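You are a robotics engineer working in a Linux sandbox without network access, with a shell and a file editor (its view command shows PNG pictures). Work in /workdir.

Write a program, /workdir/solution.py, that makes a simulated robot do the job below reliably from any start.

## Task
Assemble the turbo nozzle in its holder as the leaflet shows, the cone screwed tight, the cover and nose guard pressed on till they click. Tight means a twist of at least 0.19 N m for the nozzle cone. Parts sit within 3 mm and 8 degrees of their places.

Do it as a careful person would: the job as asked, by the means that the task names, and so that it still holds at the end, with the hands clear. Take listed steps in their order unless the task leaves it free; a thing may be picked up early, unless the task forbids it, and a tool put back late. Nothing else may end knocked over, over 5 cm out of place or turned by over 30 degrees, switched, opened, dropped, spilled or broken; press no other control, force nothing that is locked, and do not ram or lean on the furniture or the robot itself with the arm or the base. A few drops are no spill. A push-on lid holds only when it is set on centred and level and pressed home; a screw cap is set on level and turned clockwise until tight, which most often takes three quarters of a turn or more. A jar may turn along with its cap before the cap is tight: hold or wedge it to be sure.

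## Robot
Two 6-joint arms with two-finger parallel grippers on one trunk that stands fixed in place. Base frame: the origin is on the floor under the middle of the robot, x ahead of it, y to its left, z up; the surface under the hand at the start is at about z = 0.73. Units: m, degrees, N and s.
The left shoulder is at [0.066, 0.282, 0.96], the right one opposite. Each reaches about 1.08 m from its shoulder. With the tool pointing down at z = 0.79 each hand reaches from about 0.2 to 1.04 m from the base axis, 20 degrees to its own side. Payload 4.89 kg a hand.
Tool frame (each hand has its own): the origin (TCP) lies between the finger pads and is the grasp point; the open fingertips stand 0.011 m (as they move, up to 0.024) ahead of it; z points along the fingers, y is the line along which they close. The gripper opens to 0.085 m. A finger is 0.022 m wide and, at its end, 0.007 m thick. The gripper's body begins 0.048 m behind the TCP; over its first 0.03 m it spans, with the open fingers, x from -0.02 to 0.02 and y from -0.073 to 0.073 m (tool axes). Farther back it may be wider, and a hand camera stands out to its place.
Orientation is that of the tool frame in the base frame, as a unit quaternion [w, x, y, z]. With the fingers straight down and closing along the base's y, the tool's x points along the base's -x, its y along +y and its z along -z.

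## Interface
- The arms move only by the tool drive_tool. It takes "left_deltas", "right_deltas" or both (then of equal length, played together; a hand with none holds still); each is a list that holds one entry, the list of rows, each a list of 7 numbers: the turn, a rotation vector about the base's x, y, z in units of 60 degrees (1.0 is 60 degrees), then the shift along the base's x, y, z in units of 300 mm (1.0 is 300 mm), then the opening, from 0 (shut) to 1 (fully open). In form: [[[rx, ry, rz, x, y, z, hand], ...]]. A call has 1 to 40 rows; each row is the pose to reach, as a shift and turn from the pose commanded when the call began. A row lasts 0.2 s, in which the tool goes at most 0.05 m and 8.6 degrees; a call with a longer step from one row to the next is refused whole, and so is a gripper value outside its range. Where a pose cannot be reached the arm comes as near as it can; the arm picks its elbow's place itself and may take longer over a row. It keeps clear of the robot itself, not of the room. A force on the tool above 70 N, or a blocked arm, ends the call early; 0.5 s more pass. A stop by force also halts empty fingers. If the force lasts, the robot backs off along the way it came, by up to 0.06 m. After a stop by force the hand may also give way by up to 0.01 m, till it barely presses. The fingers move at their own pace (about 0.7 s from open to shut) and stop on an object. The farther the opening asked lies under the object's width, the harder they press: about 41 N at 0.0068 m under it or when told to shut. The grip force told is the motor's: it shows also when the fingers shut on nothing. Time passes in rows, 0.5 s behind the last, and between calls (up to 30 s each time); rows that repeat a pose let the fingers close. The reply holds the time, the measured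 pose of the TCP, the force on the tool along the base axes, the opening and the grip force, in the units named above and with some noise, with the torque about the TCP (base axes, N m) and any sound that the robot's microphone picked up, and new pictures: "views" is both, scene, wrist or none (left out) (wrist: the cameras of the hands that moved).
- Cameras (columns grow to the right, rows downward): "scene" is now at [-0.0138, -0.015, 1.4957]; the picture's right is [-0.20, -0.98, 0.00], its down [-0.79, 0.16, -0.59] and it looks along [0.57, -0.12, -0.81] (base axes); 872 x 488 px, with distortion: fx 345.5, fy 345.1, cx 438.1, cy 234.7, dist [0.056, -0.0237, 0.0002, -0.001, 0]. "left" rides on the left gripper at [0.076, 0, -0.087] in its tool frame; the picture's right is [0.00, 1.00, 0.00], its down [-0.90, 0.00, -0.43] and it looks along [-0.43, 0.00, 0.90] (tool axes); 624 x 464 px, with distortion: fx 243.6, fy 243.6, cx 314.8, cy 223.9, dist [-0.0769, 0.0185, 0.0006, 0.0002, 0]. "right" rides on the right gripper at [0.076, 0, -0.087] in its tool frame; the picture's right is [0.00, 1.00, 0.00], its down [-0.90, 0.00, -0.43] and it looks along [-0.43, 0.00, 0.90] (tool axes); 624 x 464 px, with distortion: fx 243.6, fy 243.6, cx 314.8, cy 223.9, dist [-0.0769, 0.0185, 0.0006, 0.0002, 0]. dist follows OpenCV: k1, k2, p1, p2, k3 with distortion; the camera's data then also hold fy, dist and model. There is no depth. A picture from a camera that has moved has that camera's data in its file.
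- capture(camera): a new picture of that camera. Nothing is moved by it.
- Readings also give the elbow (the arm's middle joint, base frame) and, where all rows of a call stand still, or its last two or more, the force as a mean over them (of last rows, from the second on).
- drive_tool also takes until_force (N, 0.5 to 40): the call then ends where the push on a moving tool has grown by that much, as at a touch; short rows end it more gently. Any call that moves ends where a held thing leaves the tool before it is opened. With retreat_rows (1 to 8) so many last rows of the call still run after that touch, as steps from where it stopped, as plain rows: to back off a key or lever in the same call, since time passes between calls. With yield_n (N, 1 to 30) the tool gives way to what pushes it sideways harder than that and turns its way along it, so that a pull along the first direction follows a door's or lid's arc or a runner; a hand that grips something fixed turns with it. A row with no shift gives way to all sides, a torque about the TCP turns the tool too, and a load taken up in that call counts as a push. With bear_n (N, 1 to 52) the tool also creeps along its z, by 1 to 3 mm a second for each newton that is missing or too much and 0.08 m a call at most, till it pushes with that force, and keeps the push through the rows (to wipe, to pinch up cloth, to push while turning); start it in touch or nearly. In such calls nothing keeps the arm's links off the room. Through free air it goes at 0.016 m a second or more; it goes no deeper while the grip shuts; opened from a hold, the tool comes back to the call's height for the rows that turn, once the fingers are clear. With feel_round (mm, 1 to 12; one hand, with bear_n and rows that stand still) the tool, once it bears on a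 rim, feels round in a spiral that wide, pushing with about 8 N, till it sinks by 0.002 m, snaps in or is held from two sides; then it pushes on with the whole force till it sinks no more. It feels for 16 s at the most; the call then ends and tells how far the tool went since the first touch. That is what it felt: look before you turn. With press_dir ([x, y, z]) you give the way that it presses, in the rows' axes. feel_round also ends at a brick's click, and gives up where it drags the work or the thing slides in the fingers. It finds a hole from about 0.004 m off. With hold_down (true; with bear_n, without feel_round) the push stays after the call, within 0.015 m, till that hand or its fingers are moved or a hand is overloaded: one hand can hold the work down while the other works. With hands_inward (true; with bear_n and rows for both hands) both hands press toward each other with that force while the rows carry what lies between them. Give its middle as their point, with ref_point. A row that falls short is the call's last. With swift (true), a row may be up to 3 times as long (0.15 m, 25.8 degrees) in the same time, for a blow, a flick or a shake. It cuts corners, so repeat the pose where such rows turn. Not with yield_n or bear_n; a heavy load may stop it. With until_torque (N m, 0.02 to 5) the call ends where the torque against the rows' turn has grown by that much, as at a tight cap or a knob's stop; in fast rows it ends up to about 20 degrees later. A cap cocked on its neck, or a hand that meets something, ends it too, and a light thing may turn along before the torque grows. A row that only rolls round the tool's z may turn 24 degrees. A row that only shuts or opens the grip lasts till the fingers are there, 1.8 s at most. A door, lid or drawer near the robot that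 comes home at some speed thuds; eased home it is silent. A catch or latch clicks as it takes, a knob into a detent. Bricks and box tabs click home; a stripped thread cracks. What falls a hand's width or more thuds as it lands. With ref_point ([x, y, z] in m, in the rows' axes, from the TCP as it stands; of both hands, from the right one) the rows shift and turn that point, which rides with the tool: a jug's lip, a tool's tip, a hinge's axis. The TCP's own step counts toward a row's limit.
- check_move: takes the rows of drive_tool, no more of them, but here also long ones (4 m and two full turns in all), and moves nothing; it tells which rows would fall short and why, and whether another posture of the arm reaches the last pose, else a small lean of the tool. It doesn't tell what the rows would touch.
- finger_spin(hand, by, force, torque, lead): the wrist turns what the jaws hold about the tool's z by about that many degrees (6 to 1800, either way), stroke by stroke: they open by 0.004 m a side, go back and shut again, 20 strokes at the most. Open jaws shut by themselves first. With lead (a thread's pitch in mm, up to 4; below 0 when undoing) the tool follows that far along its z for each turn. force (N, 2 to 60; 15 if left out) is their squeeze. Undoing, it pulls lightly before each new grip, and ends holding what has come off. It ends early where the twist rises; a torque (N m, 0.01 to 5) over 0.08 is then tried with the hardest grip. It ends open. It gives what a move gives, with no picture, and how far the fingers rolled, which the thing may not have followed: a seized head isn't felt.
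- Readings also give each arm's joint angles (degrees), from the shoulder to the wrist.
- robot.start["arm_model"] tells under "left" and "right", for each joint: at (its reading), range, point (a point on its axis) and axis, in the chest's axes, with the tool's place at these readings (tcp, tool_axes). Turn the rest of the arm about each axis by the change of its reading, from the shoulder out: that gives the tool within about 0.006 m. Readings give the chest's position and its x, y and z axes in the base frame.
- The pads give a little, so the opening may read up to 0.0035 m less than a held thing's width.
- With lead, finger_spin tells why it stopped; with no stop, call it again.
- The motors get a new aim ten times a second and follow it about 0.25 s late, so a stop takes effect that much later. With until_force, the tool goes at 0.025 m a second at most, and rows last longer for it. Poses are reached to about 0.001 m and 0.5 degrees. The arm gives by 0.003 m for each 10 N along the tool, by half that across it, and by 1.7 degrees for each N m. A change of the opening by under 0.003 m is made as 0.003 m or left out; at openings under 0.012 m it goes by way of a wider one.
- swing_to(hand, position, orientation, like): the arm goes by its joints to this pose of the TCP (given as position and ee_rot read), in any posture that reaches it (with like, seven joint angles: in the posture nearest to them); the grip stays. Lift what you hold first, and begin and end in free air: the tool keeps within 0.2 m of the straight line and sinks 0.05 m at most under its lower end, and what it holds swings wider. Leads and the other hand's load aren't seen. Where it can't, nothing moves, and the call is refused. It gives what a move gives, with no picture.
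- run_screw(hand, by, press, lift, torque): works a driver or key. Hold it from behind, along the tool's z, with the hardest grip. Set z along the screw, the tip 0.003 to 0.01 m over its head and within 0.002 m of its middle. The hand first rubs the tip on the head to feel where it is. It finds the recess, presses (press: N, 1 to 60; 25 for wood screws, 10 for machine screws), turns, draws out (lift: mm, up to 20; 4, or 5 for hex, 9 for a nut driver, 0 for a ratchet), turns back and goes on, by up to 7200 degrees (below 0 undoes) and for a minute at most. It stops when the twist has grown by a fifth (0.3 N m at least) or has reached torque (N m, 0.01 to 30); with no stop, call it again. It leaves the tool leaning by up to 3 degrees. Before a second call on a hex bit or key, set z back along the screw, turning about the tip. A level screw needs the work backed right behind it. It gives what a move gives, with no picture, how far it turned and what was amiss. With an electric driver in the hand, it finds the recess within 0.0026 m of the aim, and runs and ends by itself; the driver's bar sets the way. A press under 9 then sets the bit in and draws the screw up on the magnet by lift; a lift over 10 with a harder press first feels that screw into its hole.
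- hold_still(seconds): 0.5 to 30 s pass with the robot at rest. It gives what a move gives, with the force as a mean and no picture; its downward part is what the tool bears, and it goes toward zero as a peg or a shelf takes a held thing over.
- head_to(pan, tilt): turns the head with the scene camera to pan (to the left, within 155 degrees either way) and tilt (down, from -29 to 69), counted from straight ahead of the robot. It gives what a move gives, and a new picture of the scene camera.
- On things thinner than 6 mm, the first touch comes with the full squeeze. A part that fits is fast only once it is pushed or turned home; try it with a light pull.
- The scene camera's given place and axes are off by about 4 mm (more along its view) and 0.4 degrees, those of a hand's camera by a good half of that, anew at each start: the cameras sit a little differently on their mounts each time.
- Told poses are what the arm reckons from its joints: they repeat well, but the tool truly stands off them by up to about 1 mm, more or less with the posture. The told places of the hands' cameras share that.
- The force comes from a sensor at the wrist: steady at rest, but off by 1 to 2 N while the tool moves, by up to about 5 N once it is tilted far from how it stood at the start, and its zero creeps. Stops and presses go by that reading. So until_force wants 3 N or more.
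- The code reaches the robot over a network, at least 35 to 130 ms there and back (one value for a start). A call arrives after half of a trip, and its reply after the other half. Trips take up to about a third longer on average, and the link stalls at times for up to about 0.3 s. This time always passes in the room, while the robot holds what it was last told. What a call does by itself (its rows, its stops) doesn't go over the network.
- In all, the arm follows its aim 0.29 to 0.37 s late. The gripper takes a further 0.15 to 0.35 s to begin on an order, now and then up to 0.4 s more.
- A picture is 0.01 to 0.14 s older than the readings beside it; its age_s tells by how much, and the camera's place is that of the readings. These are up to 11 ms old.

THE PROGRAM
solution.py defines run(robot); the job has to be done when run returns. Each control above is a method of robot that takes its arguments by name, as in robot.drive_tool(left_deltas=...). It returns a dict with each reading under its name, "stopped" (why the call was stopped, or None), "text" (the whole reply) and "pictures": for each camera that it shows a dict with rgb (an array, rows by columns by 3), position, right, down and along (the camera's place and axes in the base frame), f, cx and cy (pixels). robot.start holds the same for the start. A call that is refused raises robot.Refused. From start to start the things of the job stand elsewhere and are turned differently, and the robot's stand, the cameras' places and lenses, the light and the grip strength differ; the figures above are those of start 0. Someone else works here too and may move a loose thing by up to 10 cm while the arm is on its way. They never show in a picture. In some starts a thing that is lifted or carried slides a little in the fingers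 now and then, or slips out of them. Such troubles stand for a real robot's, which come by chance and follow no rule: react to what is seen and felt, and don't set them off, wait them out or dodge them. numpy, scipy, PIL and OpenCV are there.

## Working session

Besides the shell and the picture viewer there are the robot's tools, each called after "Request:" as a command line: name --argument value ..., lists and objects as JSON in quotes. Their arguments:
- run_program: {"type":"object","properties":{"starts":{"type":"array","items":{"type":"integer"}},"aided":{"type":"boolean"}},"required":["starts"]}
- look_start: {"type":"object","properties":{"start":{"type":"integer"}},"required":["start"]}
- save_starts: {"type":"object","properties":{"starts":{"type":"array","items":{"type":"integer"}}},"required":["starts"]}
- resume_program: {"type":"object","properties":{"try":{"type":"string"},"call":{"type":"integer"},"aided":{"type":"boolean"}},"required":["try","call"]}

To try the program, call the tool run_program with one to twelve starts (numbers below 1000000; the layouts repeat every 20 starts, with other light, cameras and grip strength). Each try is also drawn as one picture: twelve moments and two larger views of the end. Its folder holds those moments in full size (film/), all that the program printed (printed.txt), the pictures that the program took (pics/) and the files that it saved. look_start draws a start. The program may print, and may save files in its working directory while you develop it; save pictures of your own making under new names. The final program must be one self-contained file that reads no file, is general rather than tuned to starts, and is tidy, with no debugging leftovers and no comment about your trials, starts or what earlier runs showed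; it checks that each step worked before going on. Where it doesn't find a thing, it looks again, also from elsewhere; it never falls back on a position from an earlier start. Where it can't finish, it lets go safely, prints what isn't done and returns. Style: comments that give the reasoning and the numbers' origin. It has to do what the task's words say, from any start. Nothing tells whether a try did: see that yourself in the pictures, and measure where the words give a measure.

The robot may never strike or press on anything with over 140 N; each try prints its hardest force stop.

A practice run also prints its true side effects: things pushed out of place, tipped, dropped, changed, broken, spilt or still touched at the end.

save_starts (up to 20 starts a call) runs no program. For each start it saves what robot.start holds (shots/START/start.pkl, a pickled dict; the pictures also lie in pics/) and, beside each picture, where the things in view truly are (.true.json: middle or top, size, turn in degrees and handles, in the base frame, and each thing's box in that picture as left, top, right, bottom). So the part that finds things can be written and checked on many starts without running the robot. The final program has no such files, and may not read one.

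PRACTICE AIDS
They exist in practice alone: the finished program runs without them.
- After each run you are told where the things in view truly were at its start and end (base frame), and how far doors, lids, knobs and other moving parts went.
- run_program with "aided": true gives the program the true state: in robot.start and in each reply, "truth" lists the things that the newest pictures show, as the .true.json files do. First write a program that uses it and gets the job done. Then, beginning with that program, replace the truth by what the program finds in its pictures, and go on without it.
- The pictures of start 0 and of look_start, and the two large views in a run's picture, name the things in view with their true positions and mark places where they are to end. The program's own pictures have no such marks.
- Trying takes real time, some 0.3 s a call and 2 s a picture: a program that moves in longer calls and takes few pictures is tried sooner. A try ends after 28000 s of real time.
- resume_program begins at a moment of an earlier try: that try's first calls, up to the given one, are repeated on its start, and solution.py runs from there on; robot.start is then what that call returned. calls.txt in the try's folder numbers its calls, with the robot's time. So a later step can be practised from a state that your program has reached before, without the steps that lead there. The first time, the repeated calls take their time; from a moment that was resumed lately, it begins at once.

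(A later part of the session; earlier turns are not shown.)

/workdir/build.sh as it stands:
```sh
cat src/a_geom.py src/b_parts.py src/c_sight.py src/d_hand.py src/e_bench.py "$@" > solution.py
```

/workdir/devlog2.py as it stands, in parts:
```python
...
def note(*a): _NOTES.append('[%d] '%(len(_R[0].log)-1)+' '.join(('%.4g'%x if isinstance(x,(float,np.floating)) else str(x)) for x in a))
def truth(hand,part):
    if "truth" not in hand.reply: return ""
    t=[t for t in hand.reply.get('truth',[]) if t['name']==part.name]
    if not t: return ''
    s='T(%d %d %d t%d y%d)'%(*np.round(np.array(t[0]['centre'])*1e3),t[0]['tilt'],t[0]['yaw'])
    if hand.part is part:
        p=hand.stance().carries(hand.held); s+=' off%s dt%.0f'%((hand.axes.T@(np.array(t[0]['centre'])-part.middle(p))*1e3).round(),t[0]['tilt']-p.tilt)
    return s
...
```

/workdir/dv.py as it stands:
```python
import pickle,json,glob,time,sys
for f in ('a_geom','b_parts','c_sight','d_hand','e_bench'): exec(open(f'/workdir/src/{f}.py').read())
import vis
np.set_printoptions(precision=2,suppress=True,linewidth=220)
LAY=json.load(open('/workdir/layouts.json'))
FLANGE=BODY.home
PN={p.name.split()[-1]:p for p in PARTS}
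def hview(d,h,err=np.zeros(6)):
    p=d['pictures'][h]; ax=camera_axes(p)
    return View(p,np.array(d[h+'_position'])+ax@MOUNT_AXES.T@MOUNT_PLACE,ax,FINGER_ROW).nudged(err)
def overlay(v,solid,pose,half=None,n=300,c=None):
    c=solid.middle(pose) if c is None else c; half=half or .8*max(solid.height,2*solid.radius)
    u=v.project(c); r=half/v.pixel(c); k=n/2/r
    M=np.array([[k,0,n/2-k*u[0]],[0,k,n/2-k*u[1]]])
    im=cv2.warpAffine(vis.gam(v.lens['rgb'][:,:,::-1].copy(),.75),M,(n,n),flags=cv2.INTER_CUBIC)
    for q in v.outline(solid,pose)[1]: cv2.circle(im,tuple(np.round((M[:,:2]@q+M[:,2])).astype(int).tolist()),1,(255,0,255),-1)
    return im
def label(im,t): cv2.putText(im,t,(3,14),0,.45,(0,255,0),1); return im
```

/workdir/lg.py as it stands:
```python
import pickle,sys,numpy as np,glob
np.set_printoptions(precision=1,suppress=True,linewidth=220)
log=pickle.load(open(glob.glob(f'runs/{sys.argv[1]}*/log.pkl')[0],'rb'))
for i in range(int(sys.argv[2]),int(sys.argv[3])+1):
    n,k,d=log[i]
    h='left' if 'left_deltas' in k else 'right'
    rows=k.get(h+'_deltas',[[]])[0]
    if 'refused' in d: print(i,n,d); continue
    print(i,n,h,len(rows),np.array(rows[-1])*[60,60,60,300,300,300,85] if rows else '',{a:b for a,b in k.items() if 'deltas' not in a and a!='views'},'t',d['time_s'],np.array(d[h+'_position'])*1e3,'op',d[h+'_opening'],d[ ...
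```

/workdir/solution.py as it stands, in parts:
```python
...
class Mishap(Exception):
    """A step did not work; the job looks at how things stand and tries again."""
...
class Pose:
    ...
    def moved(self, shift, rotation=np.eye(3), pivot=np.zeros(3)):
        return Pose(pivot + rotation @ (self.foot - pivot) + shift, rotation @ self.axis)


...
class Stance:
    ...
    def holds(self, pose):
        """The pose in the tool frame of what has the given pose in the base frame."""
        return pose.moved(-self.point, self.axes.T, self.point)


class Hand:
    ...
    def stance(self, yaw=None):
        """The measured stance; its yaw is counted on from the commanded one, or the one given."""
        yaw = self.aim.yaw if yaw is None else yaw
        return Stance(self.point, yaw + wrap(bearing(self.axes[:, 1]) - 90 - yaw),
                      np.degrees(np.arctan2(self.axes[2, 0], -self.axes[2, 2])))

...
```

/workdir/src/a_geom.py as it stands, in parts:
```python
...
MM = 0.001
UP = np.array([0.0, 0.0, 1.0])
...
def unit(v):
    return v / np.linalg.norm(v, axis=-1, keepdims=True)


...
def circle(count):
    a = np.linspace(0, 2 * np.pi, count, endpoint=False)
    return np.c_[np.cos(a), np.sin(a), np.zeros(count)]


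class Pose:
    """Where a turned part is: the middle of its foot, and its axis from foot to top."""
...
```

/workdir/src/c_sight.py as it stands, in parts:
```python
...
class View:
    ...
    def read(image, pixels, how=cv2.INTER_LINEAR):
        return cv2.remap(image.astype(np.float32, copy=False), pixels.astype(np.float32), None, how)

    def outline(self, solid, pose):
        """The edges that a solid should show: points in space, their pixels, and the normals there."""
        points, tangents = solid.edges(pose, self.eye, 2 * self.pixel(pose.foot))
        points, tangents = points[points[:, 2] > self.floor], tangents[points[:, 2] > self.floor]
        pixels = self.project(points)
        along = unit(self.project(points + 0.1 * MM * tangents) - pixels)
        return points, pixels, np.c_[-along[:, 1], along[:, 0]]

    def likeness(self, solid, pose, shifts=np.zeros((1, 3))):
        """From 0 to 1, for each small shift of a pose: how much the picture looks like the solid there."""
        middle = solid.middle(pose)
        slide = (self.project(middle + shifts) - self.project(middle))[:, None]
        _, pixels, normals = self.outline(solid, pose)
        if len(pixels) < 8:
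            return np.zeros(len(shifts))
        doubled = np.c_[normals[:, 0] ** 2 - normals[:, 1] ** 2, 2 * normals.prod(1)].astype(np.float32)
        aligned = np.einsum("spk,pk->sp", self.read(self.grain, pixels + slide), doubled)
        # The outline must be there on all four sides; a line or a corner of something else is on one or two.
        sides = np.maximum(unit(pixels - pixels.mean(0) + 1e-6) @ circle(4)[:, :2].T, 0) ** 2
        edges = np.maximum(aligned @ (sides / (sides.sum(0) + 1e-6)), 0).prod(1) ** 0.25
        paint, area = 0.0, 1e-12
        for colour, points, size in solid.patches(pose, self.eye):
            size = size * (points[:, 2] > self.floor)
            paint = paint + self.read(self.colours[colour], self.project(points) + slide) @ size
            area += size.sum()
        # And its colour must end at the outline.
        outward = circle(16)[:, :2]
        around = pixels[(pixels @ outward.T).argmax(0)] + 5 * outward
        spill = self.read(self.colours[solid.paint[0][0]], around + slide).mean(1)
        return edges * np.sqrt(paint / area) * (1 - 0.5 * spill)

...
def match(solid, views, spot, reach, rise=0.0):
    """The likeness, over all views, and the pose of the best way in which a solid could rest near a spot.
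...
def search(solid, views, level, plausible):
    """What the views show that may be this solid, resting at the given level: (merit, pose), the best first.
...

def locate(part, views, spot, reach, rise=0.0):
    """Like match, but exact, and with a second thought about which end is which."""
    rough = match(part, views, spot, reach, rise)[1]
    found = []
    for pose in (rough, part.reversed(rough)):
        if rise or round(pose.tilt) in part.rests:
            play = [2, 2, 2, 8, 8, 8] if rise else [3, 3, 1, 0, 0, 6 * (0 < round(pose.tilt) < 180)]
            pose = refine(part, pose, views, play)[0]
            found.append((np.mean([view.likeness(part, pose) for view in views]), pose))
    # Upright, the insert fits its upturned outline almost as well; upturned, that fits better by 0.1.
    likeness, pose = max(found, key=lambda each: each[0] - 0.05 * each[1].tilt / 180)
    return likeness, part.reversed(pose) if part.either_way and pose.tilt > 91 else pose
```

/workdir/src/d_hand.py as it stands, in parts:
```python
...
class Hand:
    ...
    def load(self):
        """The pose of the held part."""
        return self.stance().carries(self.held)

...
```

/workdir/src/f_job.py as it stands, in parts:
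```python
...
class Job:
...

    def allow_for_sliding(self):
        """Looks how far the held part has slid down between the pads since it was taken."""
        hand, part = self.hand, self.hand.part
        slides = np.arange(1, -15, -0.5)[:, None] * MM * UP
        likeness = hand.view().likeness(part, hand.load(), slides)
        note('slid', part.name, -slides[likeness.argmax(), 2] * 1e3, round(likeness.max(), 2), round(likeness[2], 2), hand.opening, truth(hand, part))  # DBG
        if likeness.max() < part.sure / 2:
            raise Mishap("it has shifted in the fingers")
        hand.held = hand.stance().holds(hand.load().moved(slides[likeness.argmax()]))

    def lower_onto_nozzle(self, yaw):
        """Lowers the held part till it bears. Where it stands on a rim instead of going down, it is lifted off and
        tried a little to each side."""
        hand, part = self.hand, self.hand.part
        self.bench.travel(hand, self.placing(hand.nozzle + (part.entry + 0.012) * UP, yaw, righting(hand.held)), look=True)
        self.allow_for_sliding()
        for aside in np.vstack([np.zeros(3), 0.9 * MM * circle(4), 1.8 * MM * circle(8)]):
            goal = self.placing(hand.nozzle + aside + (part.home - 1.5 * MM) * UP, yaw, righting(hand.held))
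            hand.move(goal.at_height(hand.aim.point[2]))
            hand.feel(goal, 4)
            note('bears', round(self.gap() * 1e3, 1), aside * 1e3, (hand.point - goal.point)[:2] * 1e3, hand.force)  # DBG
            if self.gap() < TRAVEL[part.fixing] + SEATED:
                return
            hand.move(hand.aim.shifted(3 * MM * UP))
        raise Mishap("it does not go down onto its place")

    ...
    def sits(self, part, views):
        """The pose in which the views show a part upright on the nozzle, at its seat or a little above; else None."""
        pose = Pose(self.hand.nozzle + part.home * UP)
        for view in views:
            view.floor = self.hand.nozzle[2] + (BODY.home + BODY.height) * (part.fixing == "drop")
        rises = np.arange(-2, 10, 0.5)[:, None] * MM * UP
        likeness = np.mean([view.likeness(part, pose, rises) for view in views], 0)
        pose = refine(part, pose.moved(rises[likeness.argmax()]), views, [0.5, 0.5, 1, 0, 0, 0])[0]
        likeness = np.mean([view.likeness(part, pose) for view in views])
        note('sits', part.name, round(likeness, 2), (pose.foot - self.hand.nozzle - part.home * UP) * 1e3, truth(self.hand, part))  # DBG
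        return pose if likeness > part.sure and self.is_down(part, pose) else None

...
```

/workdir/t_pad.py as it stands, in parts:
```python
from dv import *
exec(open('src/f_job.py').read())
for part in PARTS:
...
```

View /workdir/v/held.png

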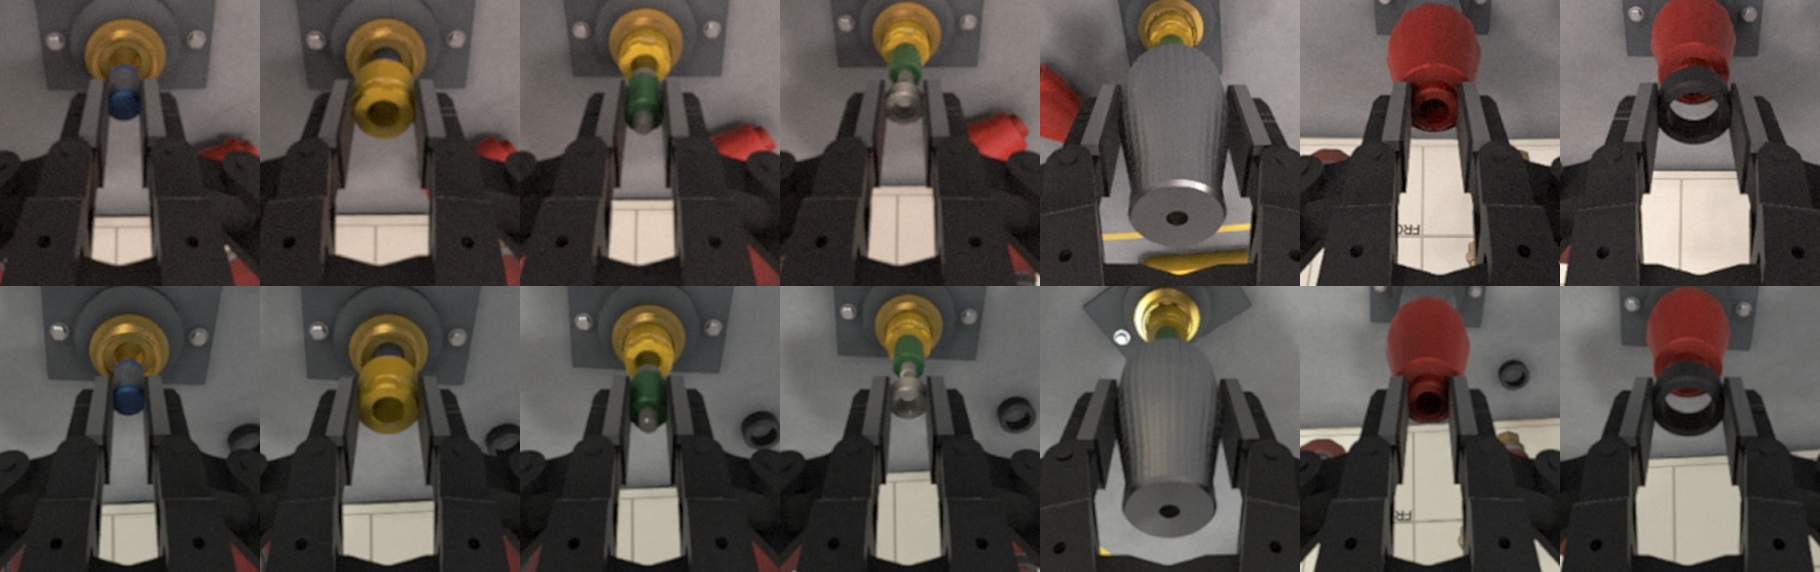

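```bash
cd /workdir; python3 - <<'E'
import re
p='src/c_sight.py'; s=open(p).read()
s=s.replace('''    def likeness(self, solid, pose, shifts=np.zeros((1, 3))):
        """From 0 to 1, for each small shift of a pose: how much the picture looks like the solid there."""''','''    def likeness(self, solid, pose, shifts=np.zeros((1, 3)), coloured=True):
        """From 0 to 1, for each small shift of a pose: how much the picture looks like the solid there."""''')
s=s.replace('''        paint, area = 0.0, 1e-12
''','''        if not coloured:
            return edges
        paint, area = 0.0, 1e-12
''')
open(p,'w').write(s)
E
cat > t_held.py <<'E'
from dv import *
import re
def calib(run):
    e={}
    for l in open(f'runs/{run}/notes.txt'):
        m=re.match(r'\[\d+\] calibrated (\w+) \d+ \[.*?\] \[(.*?)\] \[(.*?)\] \[(.*?)\]',l)
        if m: e[m[1]]=np.r_[np.array(m[3].split(),float)*1e-3,np.radians(np.array(m[4].split(),float))]
    return e
for run in sys.argv[1:]:
    run=glob.glob(f'runs/{run}*')[0].split('/')[1]
    log=pickle.load(open(f'runs/{run}/log.pkl','rb')); E=calib(run)
    for l in open(f'runs/{run}/notes.txt'):
        m=re.match(r'\[(\d+)\] slid \w* ?(\w+) ',l)
        if not m: continue
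        name=[n for n in PN if n in l][0]; part=PN[name]
        n,k,d=log[int(m[1])]
        h='left' if 'left_deltas' in k else 'right'
        v=hview(d,h,E[h]); t=[t for t in d['truth'] if t['name']==part.name][0]
        pose=Pose(np.array(t['centre'])-UP*part.height/2)
        s=np.arange(8,-12,-1.)[:,None]*MM*UP
        print(name.ljust(7),'edges',(v.likeness(part,pose,s,False)*100).round().astype(int))
        print(''.ljust(7),'both ',(v.likeness(part,pose,s)*100).round().astype(int))
E
python3 t_held.py 030_start22 030_start23
```

```text
filter  edges [12 21 27 34 40 45 49 55 60 62 58 49 39 31 18  0  0  0  0  0]
        both  [ 8 15 20 26 33 37 41 47 52 53 48 40 31 24 13  0  0  0  0  0]
insert  edges [26 31 38 46 52 58 61 61 58 51 43 36 33 33 36 39 41 40 39 37]
        both  [20 24 31 38 45 50 53 53 49 43 36 30 26 24 26 27 27 27 26 25]
rotor   edges [ 0  0  0 30 38 45 51 52 48 43 37 34 33 32 31 29 27 25 22 20]
        both  [ 0  0  0 28 35 42 47 48 43 37 32 29 28 26 25 23 20 18 16 14]
seat    edges [ 0  0  0  0  0  0  0  0  0  0  0  0  0  0 16 21 20 17 16 19]
        both  [ 0  0  0  0  0  0  0  0  0  0  0  0  0  0  9 12 12 10 10 12]
cone    edges [27 29 32 36 40 46 54 61 58 48 36 28 24 21 14  0 18 22 23 23]
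        both  [13 14 15 16 18 23 29 32 30 25 18 13 12 10  7  0  9 11 11 11]
cover   edges [37 39 41 44 46 50 53 56 58 60 60 59 56 50 44 41 39 38 36 35]
        both  [29 32 35 38 40 43 47 49 51 52 52 51 48 43 38 35 34 33 31 29]
guard   edges [27 28 26 23 24 33 45 56 64 63 54 42 32 26 25 27 32 35 38 41]
        both  [14 15 15 14 15 21 29 38 43 41 36 28 21 17 15 16 17 18 17 17]
filter  edges [ 0 15 22 26 29 31 37 45 52 59 65 68 65 54 39 14  0 12 18 18]
        both  [ 0  9 15 19 22 24 30 37 43 52 58 59 56 46 32 11  0  8 12 12]
insert  edges [30 30 31 32 39 52 63 69 73 75 70 60 51 45 41 38 39 40 42 43]
        both  [22 23 24 26 32 44 55 61 65 66 61 51 42 37 33 29 28 28 28 28]
rotor   edges [ 0  0  0  0  0 25 35 44 50 53 49 42 33 26 25 25 25 25 26 28]
        both  [ 0  0  0  0  0 23 33 41 48 50 46 37 28 23 21 22 21 20 20 21]
seat    edges [ 0  0  0  0  0  0  0  9  0  0  0  0  0  0  0  8  0  5  8 12]
        both  [0 0 0 0 0 0 0 5 0 0 0 0 0 0 0 5 0 3 5 8]
cone    edges [22 24 27 32 39 47 53 53 47 36 26 22 20 19 14  0  0  0  0  0]
        both  [12 14 15 18 23 30 35 34 29 20 13 10 10  9  7  0  0  0  0  0]
cover   edges [34 37 41 45 47 48 49 49 47 43 39 34 29 25 23 21 19 17 15 16]
        both  [27 31 34 37 39 40 40 40 39 35 32 27 24 21 19 17 16 13 12 13]
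guard   edges [34 32 30 28 32 41 52 60 66 65 56 45 36 32 31 32 32 36 43 46]
        both  [17 17 17 17 20 27 34 40 44 43 38 31 24 21 19 19 18 19 20 20]
```

```bash
cd /workdir; cat > t_held2.py <<'E'
from dv import *
exec(open('t_held.py').read().split('for run in sys')[0])
out=[]
for run,i in (('030_start22',94),('030_start23',92)):
    log=pickle.load(open(f'runs/{run}/log.pkl','rb')); E=calib(run)
    n,k,d=log[i]; part=PN['seat']
    h='left' if 'left_deltas' in k else 'right'
    v=hview(d,h,E[h]); t=[t for t in d['truth'] if t['name']==part.name][0]
    pose=Pose(np.array(t['centre'])-UP*part.height/2)
    out.append(overlay(v,part,pose,half=.02,n=500))
    _, pixels, normals = v.outline(part, pose)
    doubled = np.c_[normals[:, 0] ** 2 - normals[:, 1] ** 2, 2 * normals.prod(1)].astype(np.float32)
    al=np.einsum("spk,pk->sp", v.read(v.grain, pixels[None]), doubled)
    sides = np.maximum(unit(pixels - pixels.mean(0) + 1e-6) @ circle(4)[:, :2].T, 0) ** 2
    print(al @ (sides / (sides.sum(0) + 1e-6)), al.mean())
cv2.imwrite('v/held.png',np.hstack(out))
E
python3 t_held2.py
```

```text
[[-0.1   0.5   0.31  0.21]] 0.2115432
[[-0.05  0.53  0.18  0.03]] 0.15778524
```

View /workdir/v/held.png

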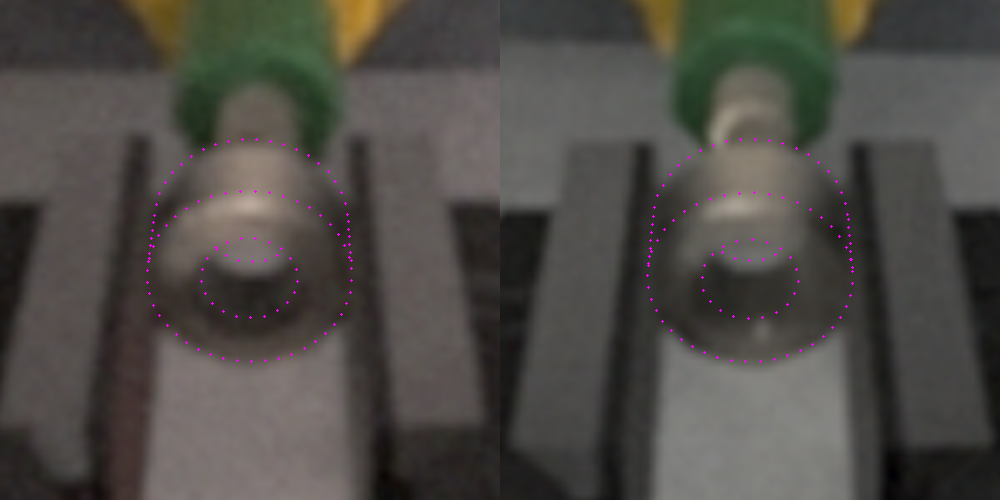

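```bash
cd /workdir; python3 - <<'E'
p='src/c_sight.py'; s=open(p).read()
s=s.replace(", coloured=True):","):").replace('''        if not coloured:
            return edges
''','').replace("nudge\n\n\n\ndef locate","nudge\n\n\ndef locate")
open(p,'w').write(s)
p='src/f_job.py'; s=open(p).read()
old=s[s.index("    def allow_for_sliding"):s.index("    def lower_onto_nozzle")]
new='''    def allow_for_sliding(self):
        """Looks how far the held part has slid down between the pads since it was taken.
        Where the shade between the fingers hides that, it is left to the touch."""
        hand, part = self.hand, self.hand.part
        slides = -np.arange(0, min(part.bite, 0.02), 0.5 * MM)[:, None] * UP
        likeness = hand.view().likeness(part, hand.load(), slides)
        note('slid', part.name, -slides[likeness.argmax(), 2] * 1e3, round(likeness.max(), 2), round(likeness[0], 2), hand.opening, truth(hand, part))  # DBG
        if likeness.max() > max(part.sure, likeness[0] + 0.08):
            hand.held = hand.stance().holds(hand.load().moved(slides[likeness.argmax()]))

'''
s=s.replace(old,new)
s=s.replace('''        pose = Pose(self.hand.nozzle + part.home * UP)
        for view in views:
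''','''        if not views:
            raise Mishap("the hand can't get to see the nozzle")
        pose = Pose(self.hand.nozzle + part.home * UP)
        for view in views:
''')
open(p,'w').write(s)
E
sh build.sh src/f_job.py devlog2.py; python3 -c "import ast;ast.parse(open('solution.py').read())"
cat > sm.py <<'E'
import sys,glob,re
# short summary of the unusual notes of runs
for pat in sys.argv[1:]:
  for d in sorted(glob.glob(f'runs/{pat}*')):
    try: L=open(d+'/notes.txt').read().split('\n')
    except FileNotFoundError: continue
    print('==',d,L[-2].split()[0])
    for l in L:
        w=l.split()
        if len(w)<2: continue
        k=w[1] if l.startswith('[') else 'tb'
        show=k in('tb','MISHAP','SOUND','REFUSED','askew','propped','pull','Traceback')
        if k=='slid':
            m=re.search(r'off\[(.*?)\] dt(\S+)',l); s=float(re.search(r'[a-z] (-?[\d.]+) ',l)[1])
            show=s>2.1 or (m and (max(abs(float(x)) for x in m[1].split())>2 or abs(float(m[2]))>3))
        if k=='bears': show='[0. 0. 0.]' not in l
        if k=='sits': show=float(re.search(r'[a-z] (-?[\d.]+) ',l)[1])<.45
        if k=='seen':
            m=re.search(r'seen (.*?) ([\d.]+) \[(.*?)\] tilt (\d+).*T\((\S+) (\S+) (\S+) t(\d+)',l)
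            if m:
                c=[float(x) for x in m[3].split()]
                show=max(abs(c[i]-float(m[5+i])) for i in range(3))>2.6 or abs((int(m[4])-int(m[8])+90)%180-90)>5 or float(m[2])<.22
            else: show='T(' not in l and any('T(' in x for x in L)
        if k=='turning': show='None' in l
        if show: print('  ',l[:170])
E
```

```text
(no output)
```

Request:
run_program --starts '[40,41,44,45,46,47,48,49,50,51]' --aided true

```text
start 40: the program ran to its end; ended at 627 s after 225 calls; force stops 0; side effects: none; picture: runs/031_start40/film.png
truly, at the start (base frame, m): gauze filter middle [0.414, -0.038, 0.742], turned -161.0 degrees; swirl insert middle [0.383, -0.12, 0.741], turned 163.0 degrees; rotor middle [0.672, 0.041, 0.748], turned -49.0 degrees; ceramic seat middle [0.731, -0.209, 0.734], turned 115.0 degrees; nozzle cone middle [0.526, -0.151, 0.749], turned -177.0 degrees; nozzle cover middle [0.634, -0.228, 0.752], turned 144.0 degrees; nose guard middle [0.403, 0.029, 0.736], turned -118.0 degrees; yellow tray middle [0.605, 0.26, 0.741], turned -90.0 degrees; leaflet middle [0.879, 0.42, 0.863], turned -90.0 degrees; nozzle inlet body middle [0.605, -0.07, 0.751], turned -90.0 degrees; new piston middle [0.545, 0.535, 0.752], turned -90.0 degrees
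truly, at the end (base frame, m): rotor middle [0.605, -0.069, 0.799], turned -51.0 degrees; ceramic seat middle [0.605, -0.07, 0.815], turned 113.0 degrees; nozzle cone middle [0.605, -0.07, 0.793], turned -111.0 degrees; nozzle cover middle [0.605, -0.07, 0.804], turned -96.0 degrees; nose guard middle [0.605, -0.07, 0.836], turned -118.0 degrees; new piston middle [0.545, 0.535, 0.752], turned -90.0 degrees; rusty piston middle [0.705, 0.605, 0.752], turned -90.0 degrees
The nozzle is assembled.

start 41: the program ran to its end; ended at 658 s after 235 calls; force stops 0; side effects: none; picture: runs/031_start41/film.png
truly, at the start (base frame, m): gauze filter middle [0.585, 0.086, 0.742], turned -64.0 degrees; swirl insert middle [0.753, 0.158, 0.741], turned 135.0 degrees; rotor middle [0.603, -0.105, 0.748], turned 156.0 degrees; ceramic seat middle [0.594, -0.182, 0.734], turned -34.0 degrees; nozzle cone middle [0.658, 0.115, 0.749], turned 49.0 degrees; nozzle cover middle [0.663, -0.243, 0.752], turned 179.0 degrees; nose guard middle [0.528, -0.176, 0.736], turned 102.0 degrees; nozzle inlet body middle [0.655, -0.02, 0.751], turned -90.0 degrees; yellow tray middle [0.655, 0.31, 0.741], turned -90.0 degrees
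truly, at the end (base frame, m): swirl insert middle [0.655, -0.02, 0.775], turned 133.0 degrees; rotor middle [0.655, -0.02, 0.799], turned 153.0 degrees; nozzle cone middle [0.655, -0.02, 0.793], turned -27.0 degrees; nozzle cover middle [0.655, -0.02, 0.804], turned 88.0 degrees; nose guard middle [0.655, -0.02, 0.836], turned 102.0 degrees; new piston middle [0.595, 0.585, 0.752], turned -90.0 degrees
The nozzle is assembled.

start 44: the program ran to its end; ended at 656 s after 232 calls; force stops 0; side effects: none; picture: runs/031_start44/film.png
truly, at the start (base frame, m): gauze filter middle [0.564, 0.078, 0.742], turned 29.0 degrees; swirl insert middle [0.65, -0.055, 0.741], turned 82.0 degrees; rotor middle [0.655, 0.135, 0.748], turned -106.0 degrees; ceramic seat middle [0.607, 0.127, 0.734], turned 169.0 degrees; nozzle cone middle [0.806, 0.11, 0.749], turned -114.0 degrees; nozzle cover middle [0.665, -0.176, 0.752], turned 127.0 degrees; nose guard middle [0.749, -0.06, 0.736], turned 172.0 degrees; yellow tray middle [0.705, 0.36, 0.741], turned -90.0 degrees; nozzle inlet body middle [0.705, 0.03, 0.751], turned -90.0 degrees; new piston middle [0.645, 0.635, 0.752], turned -90.0 degrees; leaflet middle [0.979, 0.52, 0.863], turned -90.0 degrees
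truly, at the end (base frame, m): swirl insert middle [0.705, 0.03, 0.775], turned 79.0 degrees; rotor middle [0.705, 0.03, 0.799], turned -109.0 degrees; nozzle cone middle [0.705, 0.03, 0.793], turned 6.0 degrees; nozzle cover middle [0.705, 0.03, 0.804], turned 88.0 degrees; nose guard middle [0.705, 0.03, 0.836], turned 171.0 degrees; new piston middle [0.645, 0.635, 0.752], turned -90.0 degrees
The nozzle is assembled.

start 45: the program ran to its end; ended at 742 s after 268 calls; force stops 0; side effects: none; picture: runs/031_start45/film.png
truly, at the start (base frame, m): gauze filter middle [0.655, -0.058, 0.742], turned 125.0 degrees; swirl insert middle [0.858, 0.141, 0.741], turned 38.0 degrees; rotor middle [0.587, 0.002, 0.748], turned 7.0 degrees; ceramic seat middle [0.794, 0.121, 0.734], turned -178.0 degrees; nozzle cone middle [0.831, -0.142, 0.749], turned -110.0 degrees; nozzle cover middle [0.821, -0.283, 0.752], turned -76.0 degrees; nose guard middle [0.624, -0.133, 0.736], turned 69.0 degrees; nozzle inlet body middle [0.755, -0.07, 0.751], turned -90.0 degrees; yellow tray middle [0.755, 0.26, 0.741], turned -90.0 degrees
truly, at the end (base frame, m): swirl insert middle [0.755, -0.07, 0.775], turned 37.0 degrees; rotor middle [0.756, -0.07, 0.799], turned 6.0 degrees; ceramic seat middle [0.755, -0.07, 0.815], turned -180.0 degrees; nozzle cone middle [0.755, -0.07, 0.793], turned -124.0 degrees; nozzle cover middle [0.755, -0.07, 0.804], turned 97.0 degrees; nose guard middle [0.755, -0.07, 0.836], turned 69.0 degrees; new piston middle [0.695, 0.535, 0.752], turned -90.0 degrees
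The nozzle is assembled.

start 46: the program ran to its end; ended at 721 s after 244 calls; force stops 0; side effects: none; picture: runs/031_start46/film.png
truly, at the start (base frame, m): gauze filter middle [0.691, 0.113, 0.742], turned -71.0 degrees; swirl insert middle [0.666, -0.065, 0.741], turned 57.0 degrees; rotor middle [0.505, -0.305, 0.748], turned 64.0 degrees; ceramic seat middle [0.364, -0.098, 0.734], turned -67.0 degrees; nozzle cone middle [0.428, 0.065, 0.749], turned -122.0 degrees; nozzle cover middle [0.616, -0.27, 0.752], turned -48.0 degrees; nose guard middle [0.506, -0.148, 0.736], turned 31.0 degrees; yellow tray middle [0.605, 0.21, 0.741], turned -90.0 degrees; nozzle inlet body middle [0.605, -0.12, 0.751], turned -90.0 degrees
truly, at the end (base frame, m): swirl insert middle [0.605, -0.12, 0.775], turned 54.0 degrees; rotor middle [0.605, -0.119, 0.799], turned 62.0 degrees; nozzle cone middle [0.605, -0.12, 0.793], turned -145.0 degrees; nozzle cover middle [0.605, -0.12, 0.804], turned 117.0 degrees; nose guard middle [0.605, -0.12, 0.836], turned 31.0 degrees; new piston middle [0.545, 0.485, 0.752], turned -90.0 degrees; rusty piston middle [0.705, 0.555, 0.752], turned -90.0 degrees
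truly, parts that move: light switch rocker turns from -7 (shut) to 7 (open) degrees: 7 at the start, 7 to 7 on the way, 7 at the end
The nozzle is assembled.

start 47: the program ran to its end; ended at 736 s after 253 calls; force stops 0; side effects: none; picture: runs/031_start47/film.png
truly, at the start (base frame, m): gauze filter middle [0.637, 0.067, 0.742], turned 172.0 degrees; swirl insert middle [0.841, 0.019, 0.741], turned -86.0 degrees; rotor middle [0.756, 0.208, 0.748], turned 153.0 degrees; ceramic seat middle [0.675, -0.005, 0.734], turned -41.0 degrees; nozzle cone middle [0.724, -0.141, 0.749], turned -28.0 degrees; nozzle cover middle [0.793, 0.085, 0.752], turned -37.0 degrees; nose guard middle [0.857, -0.034, 0.736], turned 80.0 degrees; yellow tray middle [0.755, 0.31, 0.741], turned -90.0 degrees; nozzle inlet body middle [0.755, -0.02, 0.751], turned -90.0 degrees
truly, at the end (base frame, m): nozzle cone middle [0.755, -0.02, 0.793], turned -52.0 degrees; nozzle cover middle [0.755, -0.02, 0.804], turned -111.0 degrees; nose guard middle [0.755, -0.02, 0.836], turned 81.0 degrees; new piston middle [0.695, 0.585, 0.752], turned -90.0 degrees
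The nozzle is assembled.

start 48: the program ran to its end; ended at 837 s after 313 calls; force stops 0; side effects: none; picture: runs/031_start48/film.png
truly, at the start (base frame, m): gauze filter middle [0.749, 0.066, 0.742], turned 138.0 degrees; swirl insert middle [0.833, -0.079, 0.741], turned 154.0 degrees; rotor middle [0.803, 0.146, 0.748], turned 110.0 degrees; ceramic seat middle [0.707, -0.187, 0.734], turned -5.0 degrees; nozzle cone middle [0.658, -0.143, 0.749], turned -95.0 degrees; nozzle cover middle [0.506, -0.017, 0.752], turned 78.0 degrees; nose guard middle [0.597, -0.002, 0.736], turned -89.0 degrees; nozzle inlet body middle [0.732, -0.053, 0.751], turned -135.0 degrees; leaflet middle [0.911, -0.239, 0.863], turned -136.0 degrees
truly, at the end (base frame, m): swirl insert middle [0.732, -0.053, 0.775], turned 141.0 degrees; rotor middle [0.732, -0.053, 0.799], turned 108.0 degrees; ceramic seat middle [0.732, -0.053, 0.815], turned -5.0 degrees; nozzle cone middle [0.732, -0.053, 0.793], turned 110.0 degrees; nozzle cover middle [0.732, -0.053, 0.804], turned 116.0 degrees; nose guard middle [0.732, -0.053, 0.836], turned -89.0 degrees
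nozzle cone: it does not go down onto its place
The nozzle is assembled.

start 49: the program ran to its end; ended at 2015 s after 412 calls; force stops 0; side effects: none; picture: runs/031_start49/film.png
truly, at the start (base frame, m): gauze filter middle [0.803, 0.131, 0.742], turned -116.0 degrees; swirl insert middle [0.722, -0.065, 0.741], turned 35.0 degrees; rotor middle [0.631, -0.073, 0.748], turned -65.0 degrees; ceramic seat middle [0.577, -0.076, 0.734], turned -14.0 degrees; nozzle cone middle [0.887, 0.072, 0.749], turned 131.0 degrees; nozzle cover middle [0.714, -0.151, 0.752], turned -40.0 degrees; nose guard middle [0.654, -0.028, 0.736], turned -136.0 degrees; nozzle inlet body middle [0.803, 0.018, 0.751], turned -135.0 degrees
truly, at the end (base frame, m): swirl insert middle [0.803, 0.017, 0.775], turned 36.0 degrees; rotor middle [0.893, -0.041, 0.738], turned 12.0 degrees; ceramic seat middle [0.918, -0.059, 0.734], turned 45.0 degrees; nozzle cone middle [0.73, 0.1, 0.764], turned -8.0 degrees; nozzle cover middle [0.714, -0.151, 0.752], turned -40.0 degrees; nose guard middle [0.654, -0.028, 0.736], turned -136.0 degrees
nozzle cone: it slipped out of the fingers
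nozzle cone: it does not go down onto its place
rotor: it is nowhere to be seen
rotor: it is nowhere to be seen
rotor: it is nowhere to be seen
rotor: it is nowhere to be seen
rotor: it is nowhere to be seen
rotor: it is nowhere to be seen
rotor: it is nowhere to be seen
rotor: it is nowhere to be seen
rotor: it is nowhere to be seen
rotor: it is nowhere to be seen
rotor: it is nowhere to be seen
Stopped: the rotor keeps going wrong.
Not fitted: rotor, ceramic seat, nozzle cone, nozzle cover, nose guard.

start 50: the program ran to its end; ended at 799 s after 279 calls; force stops 0; side effects: none; picture: runs/031_start50/film.png
truly, at the start (base frame, m): gauze filter middle [0.614, -0.1, 0.742], turned -134.0 degrees; swirl insert middle [0.847, -0.13, 0.741], turned 155.0 degrees; rotor middle [0.619, -0.152, 0.748], turned -90.0 degrees; ceramic seat middle [0.769, -0.098, 0.734], turned 59.0 degrees; nozzle cone middle [0.684, 0.073, 0.749], turned 62.0 degrees; nozzle cover middle [0.705, -0.218, 0.752], turned -78.0 degrees; nose guard middle [0.837, -0.303, 0.736], turned -147.0 degrees; nozzle inlet body middle [0.705, -0.07, 0.751], turned -90.0 degrees; yellow tray middle [0.705, 0.26, 0.741], turned -90.0 degrees
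truly, at the end (base frame, m): gauze filter middle [0.705, -0.07, 0.764], turned -137.0 degrees; swirl insert middle [0.705, -0.07, 0.775], turned 153.0 degrees; rotor middle [0.705, -0.07, 0.799], turned -93.0 degrees; ceramic seat middle [0.705, -0.07, 0.815], turned 56.0 degrees; nozzle cone middle [0.705, -0.07, 0.793], turned 8.0 degrees; nozzle cover middle [0.705, -0.07, 0.804], turned 84.0 degrees; nose guard middle [0.705, -0.07, 0.836], turned -147.0 degrees; new piston middle [0.645, 0.535, 0.752], turned -90.0 degrees
nozzle cone: it slipped out of the fingers
The nozzle is assembled.

start 51: the program ran to its end; ended at 814 s after 305 calls; force stops 0; side effects: none; picture: runs/031_start51/film.png
truly, at the start (base frame, m): gauze filter middle [0.484, -0.055, 0.742], turned -84.0 degrees; swirl insert middle [0.698, 0.03, 0.741], turned 154.0 degrees; rotor middle [0.707, 0.176, 0.748], turned 65.0 degrees; ceramic seat middle [0.535, 0.023, 0.734], turned 155.0 degrees; nozzle cone middle [0.578, 0.197, 0.749], turned -176.0 degrees; nozzle cover middle [0.613, -0.199, 0.752], turned 20.0 degrees; nose guard middle [0.714, -0.167, 0.736], turned -45.0 degrees; yellow tray middle [0.605, 0.36, 0.741], turned -90.0 degrees; nozzle inlet body middle [0.605, 0.03, 0.751], turned -90.0 degrees; leaflet middle [0.865, 0.039, 0.863], turned -91.0 degrees; leaflet middle [0.878, 0.52, 0.863], turned -90.0 degrees
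truly, at the end (base frame, m): swirl insert middle [0.605, 0.03, 0.775], turned -120.0 degrees; rotor middle [0.605, 0.03, 0.799], turned 62.0 degrees; nozzle cone middle [0.605, 0.03, 0.793], turned 0.0 degrees; nozzle cover middle [0.605, 0.03, 0.804], turned -141.0 degrees; nose guard middle [0.605, 0.03, 0.836], turned -45.0 degrees; new piston middle [0.545, 0.635, 0.752], turned -90.0 degrees; yellow tray middle [0.605, 0.36, 0.741], turned -90.0 degrees
truly, parts that move: light switch rocker turns from -7 (shut) to 7 (open) degrees: 7 at the start, 7 to 7 on the way, 7 at the end
swirl insert: it slipped out of the fingers
The nozzle is assembled.
```

```bash
cd /workdir; python3 sm.py 031 | cut -c1-190 | awk '/start49/{f=1} /start50/{f=0} {if(f&&++n>45)next; print}'
```

```text
== runs/031_start40 [219]
== runs/031_start41 [229]
   [98] slid ceramic seat 6 0.13 0.09 0.016 T(655 -20 834 t0 y-35) off[-1. -1. -0.] dt0
== runs/031_start44 [226]
== runs/031_start45 [262]
   [53] bears 10.4 [0.9 0.  0. ] [-0.29  0.15] [0.3 0.2 0.3]
   [57] bears 10.2 [0.  0.9 0. ] [ 0.41 -0.75] [-0.5  0.5  0.3]
   [61] bears -0.1 [-0.9  0.   0. ] [0.01 0.15] [0.1 0.2 0.5]
   [116] turning None
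   [192] turning None
== runs/031_start46 [238]
   [42] seen gauze filter 0 [674.8   96.78 741.47] tilt 0 0 dz -0.3 T(742 106 742 t0 y-74)
   [204] slid nozzle cover 3 0.59 0.54 0.02 T(605 -120 868 t0 y116) off[-1. -1.  3.] dt-0
== runs/031_start47 [247]
   [98] slid ceramic seat 6 0.09 0.07 0.016 T(755 -20 834 t0 y-41) off[-0.  0. -1.] dt0
   [175] turning None
== runs/031_start48 [307]
   [133] slid nozzle cone 1.5 0.23 0.22 0.0415 T(732 -53 860 t0 y-69) off[-0. -0.  5.] dt-0
   [140] bears 10.4 [0.9 0.  0. ] [0.04 0.32] [-0.5  0.3 -2.1]
   [144] bears 10.4 [0.  0.9 0. ] [ 0.34 -0.58] [ 0.  -0.4 -2.4]
   [148] bears 11 [-0.9  0.   0. ] [-0.26  0.42] [ 1.   0.  -2.7]
   [152] bears 10.5 [-0.  -0.9  0. ] [0.14 0.52] [-0.3  0.7 -2.7]
   [156] bears 10.3 [1.8 0.  0. ] [-0.66 -0.08] [ 0.2  0.5 -2.9]
   [160] bears 10.5 [1.27 1.27 0.  ] [-0.24 -0.65] [-0.1  0.4 -2.2]
   [164] bears 12.7 [0.  1.8 0. ] [0.44 0.22] [ 0.1  0.8 -2.8]
   [168] bears 10.5 [-1.27  1.27  0.  ] [ 0.51 -0.55] [ 0.6  0.3 -2.5]
   [172] bears 10.9 [-1.8  0.   0. ] [-0.26  0.62] [ 2.4  0.6 -1.7]
   [176] bears 12.3 [-1.27 -1.27  0.  ] [0.21 0.5 ] [ 1.1  1.2 -2.4]
   [180] bears 12.4 [-0.  -1.8  0. ] [-0.26  0.52] [ 0.1  1.8 -3.4]
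   [184] bears 10.5 [ 1.27 -1.27  0.  ] [-0.34 -0.  ] [-0.1  1.6 -2.6]
   [185] MISHAP nozzle cone it does not go down onto its place
   [196] sits nozzle cone 0.13 [-0.21 -0.5   9.45] T(691 61 764 t0 y-68)
   [196] askew nozzle cone 0.14 [729.85 -52.84 793.11] 3 142 T(691 61 764 t0 y-68)
   [202] seen nozzle cone 0.21 [691.45  60.45 764.39] tilt 0 0 dz 0.4 T(691 61 764 t0 y-68)
== runs/031_start49 [408]
   [111] MISHAP nozzle cone it slipped out of the fingers
   [116] sits nozzle cone 0.13 [-0.25 -0.22  8.88] T(844 82 749 t102 y160)
   [116] askew nozzle cone 0.16 [800.03  18.61 792.5 ] 38 67 T(844 82 749 t102 y160)
   [147] slid nozzle cone 5 0.13 0.08 0.0416 T(803 17 853 t0 y-7) off[ 0. -0. 11.] dt-0
   [154] bears 16.8 [0.9 0.  0. ] [-0.18  0.1 ] [ 0.3 -0.3 -1.9]
   [158] bears 16.7 [0.  0.9 0. ] [ 0.42 -0.5 ] [-0.4 -0.6 -1.5]
   [162] bears 16.7 [-0.9  0.   0. ] [0.52 0.4 ] [ 0.2 -0.7 -1.7]
   [166] bears 16.6 [-0.  -0.9  0. ] [-0.08  0.4 ] [-0.5  0.5 -1. ]
   [170] bears 16.5 [1.8 0.  0. ] [-0.58 -0.6 ] [-0.4  0.5 -1.7]
   [174] bears 16.8 [1.27 1.27 0.  ] [0.05 0.03] [-0.6 -1.2 -1.8]
   [178] bears 17 [0.  1.8 0. ] [ 0.52 -0.2 ] [ 0.  -1.6 -1.6]
   [182] bears 16.6 [-1.27  1.27  0.  ] [ 0.99 -0.57] [ 1.3 -0.9 -1.7]
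   [186] bears 16.6 [-1.8  0.   0. ] [0.52 0.7 ] [ 2.6 -0.9 -1.7]
   [190] bears 16.7 [-1.27 -1.27  0.  ] [-0.21  0.27] [ 2.7  0.1 -1.2]
   [194] bears 16.6 [-0.  -1.8  0. ] [-0.38  0.6 ] [ 0.9  0.8 -0.7]
   [198] bears 16.8 [ 1.27 -1.27  0.  ] [-0.75 -0.43] [-0.5  0.7 -1.8]
   [199] MISHAP nozzle cone it does not go down onto its place
   [210] sits nozzle cone 0.1 [-0.24 -0.26  8.69] T(730 100 764 t0 y-8)
   [210] askew nozzle cone 0.17 [793.01  13.87 787.53] 82 80 T(730 100 764 t0 y-8)
   [210] sits ceramic seat 0 [ 0.06 -0.32 -2.73] T(918 -59 734 t0 y45)
   [210] sits ceramic seat 0 [ 0.06 -0.32 -2.73] T(918 -59 734 t0 y45)
   [210] askew ceramic seat 0.15 [810.31  15.96 829.99] 66 46 T(918 -59 734 t0 y45)
   [210] sits rotor 0 [ 0.51 -0.4  -2.89] T(893 -41 738 t90 y12)
   [210] sits rotor 0 [ 0.51 -0.4  -2.89] T(893 -41 738 t90 y12)
   [210] askew rotor 0 [789.04   1.68 795.84] 8 165 T(893 -41 738 t90 y12)
   [222] MISHAP rotor it is nowhere to be seen
   [228] sits rotor 0 [ 0.64 -0.44 -0.76] T(893 -41 738 t90 y12)
   [228] askew rotor 0 [787.77   3.52 797.08] 2 157 T(893 -41 738 t90 y12)
   [240] MISHAP rotor it is nowhere to be seen
   [246] sits rotor 0 [ 0.5  -0.64 -0.7 ] T(893 -41 738 t90 y12)
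   [246] askew rotor 0 [787.6    3.25 796.56] 3 -173 T(893 -41 738 t90 y12)
   [258] MISHAP rotor it is nowhere to be seen
   [264] sits rotor 0 [ 0.32 -0.55 -0.83] T(893 -41 738 t90 y12)
   [264] askew rotor 0 [787.49   3.41 796.92] 1 161 T(893 -41 738 t90 y12)
   [276] MISHAP rotor it is nowhere to be seen
   [282] sits rotor 0 [ 0.41 -0.06 -0.24] T(893 -41 738 t90 y12)
   [282] askew rotor 0 [787.77   3.31 796.54] 0 -53 T(893 -41 738 t90 y12)
   [294] MISHAP rotor it is nowhere to be seen
   [300] sits rotor 0 [ 0.27 -0.5  -0.82] T(893 -41 738 t90 y12)
   [300] askew rotor 0 [787.62   3.1  797.3 ] 3 144 T(893 -41 738 t90 y12)
   [312] MISHAP rotor it is nowhere to be seen
   [318] sits rotor 0 [ 0.65 -0.52 -0.52] T(893 -41 738 t90 y12)
   [318] askew rotor 0 [787.75   2.84 797.36] 4 136 T(893 -41 738 t90 y12)
   [330] MISHAP rotor it is nowhere to be seen
== runs/031_start50 [273]
   [95] slid ceramic seat 6 0.15 0.15 0.0161 T(705 -70 834 t0 y59) off[-0. -1.  0.] dt-0
   [104] turning None
   [141] MISHAP nozzle cone it slipped out of the fingers
   [146] sits nozzle cone 0.1 [-0.24  0.28  8.97] T(535 -24 749 t102 y47)
   [146] askew nozzle cone 0.19 [699.95 -61.81 788.45] 90 82 T(535 -24 749 t102 y47)
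== runs/031_start51 [299]
   [62] MISHAP swirl insert it slipped out of the fingers
   [67] sits swirl insert 0.17 [-0.03 -0.1  -3.61] T(730 -43 741 t180 y-87)
   [67] askew swirl insert 0.28 [600.4   23.81 772.1 ] 13 102 T(730 -43 741 t180 y-87)
   [229] turning None
```

```bash
cd /workdir; sed -n '/^\[111\]/,/^\[150\]/p' runs/031_start49/notes.txt | cut -c1-200; sed -n '/^\[210\] sits swirl/,/^\[222\] MISH/p' runs/031_start49/notes.txt | grep -v 'nozzle co\|guard' | cut -c1-200; python3 lg.py 031_start49 141 150 | cut -c1-220; grep -n 'calibrated\|holder' runs/031_start49/notes.txt | cut -c1-200
```

```text
[111] MISHAP nozzle cone it slipped out of the fingers
[116] sits nozzle cone 0.13 [-0.25 -0.22  8.88] T(844 82 749 t102 y160)
[116] askew nozzle cone 0.16 [800.03  18.61 792.5 ] 38 67 T(844 82 749 t102 y160)
[116] sits ceramic seat 0.71 [ 0.12 -0.29 -0.17] T(803 18 815 t0 y-14)
[120] survey nozzle cover [(0.76, array([ 713., -150.]), 102)] T(714 -151 752 t102 y-40)
[120] survey nose guard [(0.61, array([654., -27.]), 0), (0.24, array([839.,  63.]), 90)] T(654 -28 736 t0 y-136)
[120] survey nozzle cone [(0.32, array([840.,  75.]), 102), (0.27, array([ 724., -132.]), 102)] T(844 82 749 t102 y160)
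[122] seen nozzle cone 0.35 [844.21  81.62 749.48] tilt 102 148 dz -0.4 T(844 82 749 t102 y160)
[122] turning (-32, -45, 57)
[129] shut nozzle cone 0.0421 19.5 [-0.7 -1.2  1.5]
[136] touch [725.42  92.21 752.76] -120 57 0.4419 [-2.1  0.4 -2. ]
[141] seen nozzle cone 0.36 [730.88 101.42 763.14] tilt 0 0 dz -0.3 T(731 101 764 t0 y-124)
[145] shut nozzle cone 0.0416 23.8 [ 0.4 -0.1  0.2]
[147] slid nozzle cone 5 0.13 0.08 0.0416 T(803 17 853 t0 y-7) off[ 0. -0. 11.] dt-0
[150] bears 16.9 [0. 0. 0.] [ 0.12 -0.1 ] [ 0.1 -0.4 -1.4]
[210] sits swirl insert 0.65 [-0.23 -0.97 -0.84] T(803 17 775 t0 y36)
[214] survey rotor [(0.26, array([892., -40.]), 90)] T(893 -41 738 t90 y12)
[214] survey ceramic seat [(0.42, array([918., -60.]), 0), (0.27, array([ 666., -255.]), 90)] T(918 -59 734 t0 y45)
[219] survey rotor [(0.34, array([893., -39.]), 90)] T(893 -41 738 t90 y12)
[219] survey ceramic seat [(0.51, array([919., -58.]), 0), (0.34, array([ 662., -248.]), 90)] T(918 -59 734 t0 y45)
[222] survey rotor [(0.35, array([895., -40.]), 90)] T(893 -41 738 t90 y12)
[222] survey ceramic seat [(0.7, array([920., -58.]), 0), (0.28, array([773., -11.]), 0)] T(918 -59 734 t0 y45)
[222] MISHAP rotor it is nowhere to be seen
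141 drive_tool left 21 [ 0.   0.  90.   0.   0.   0.  61.8] {} t 444.3 [729.9 100.6 837.2] op 0.0624 0.1 F [-0.1, -0.2, -0.4] Tz -0.01  
142 drive_tool left 4 [  0.    0.    0.    0.8   0.6 -30.7  54. ] {} t 446.7 [730.8 101.5 805.9] op 0.0543 0.1 F [0.1, -0.1, 0.7] Tz 0.01  
143 drive_tool left 14 [  0.   0.   0.   0.   0. -40.  54.] {'until_force': 6} t 450.2 [730.6 101.3 766.4] op 0.0543 0.0 F [-0.2, -0.6, 0.4] Tz 0.0  
144 drive_tool left 3 [ 0.  0.  0.  0.  0.  0. 54.] {} t 451.6 [730.5 101.3 766.5] op 0.0543 0.1 F [-0.4, -0.9, 0.6] Tz -0.01  
145 drive_tool left 1 [ 0.  0.  0.  0.  0.  0. 33.] {} t 453.7 [730.6 101.4 766.5] op 0.0416 23.8 F [0.4, -0.1, 0.2] Tz 0.01  
146 drive_tool left 4 [  0.   0.   0.   0.   0. 100.  33.] {} t 455.6 [730.7 101.4 866.2] op 0.0416 23.5 F [-0.1, -0.3, -2.7] Tz -0.02  
147 drive_tool left 26 [  0.1  -0.1 116.   71.5 -84.2   1.1  33. ] {} t 461.5 [802.7  17.  867.4] op 0.0416 23.6 F [-0.2, -0.2, -2.2] Tz -0.01  
148 drive_tool left 3 [ 0.   0.   0.  -0.1  0.1  0.  33. ] {} t 463.0 [802.7  17.  867.4] op 0.0416 23.6 F [-0.4, -0.4, -2.3] Tz -0.02  
149 drive_tool left 25 [  0.   0.   0.   0.   0. -73.  33.] {'until_force': 4} t 467.8 [802.5  17.1 813. ] op 0.0416 24.4 F [-0.2, -0.8, -1.6] Tz -0.01 stopped in row 21 (left hand): the force on the tool changed by as m
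150 drive_tool left 7 [ -0.2  -0.    0.1  -0.1   0.1 -18.5  33. ] {'until_force': 4} t 468.9 [802.5  17.1 812.9] op 0.0416 23.6 F [0.1, -0.4, -1.4] Tz 0.0 stopped in row 3 (left hand): the force on the tool changed by as
1:[5] holder leads [(0.33, array([0.8 , 0.01, 0.75])), (0.0, array([ 0.7 , -0.07,  0.75]))]
2:[6] holder 0.7071 [0.8  0.02 0.75]
3:[17] calibrated right 7 [0.81 0.77 0.71 0.79 0.8  0.61 0.76] [802.66  18.37 730.2 ] [ 3.06  2.65 -2.1 ] [ 0.22 -0.02 -0.33]
4:[32] calibrated left 8 [0.79 0.84 0.82 0.8  0.79 0.76 0.6  0.7 ] [802.37  17.49 730.4 ] [-0.8   0.03 -0.1 ] [ 0.09 -0.4   0.01]
```

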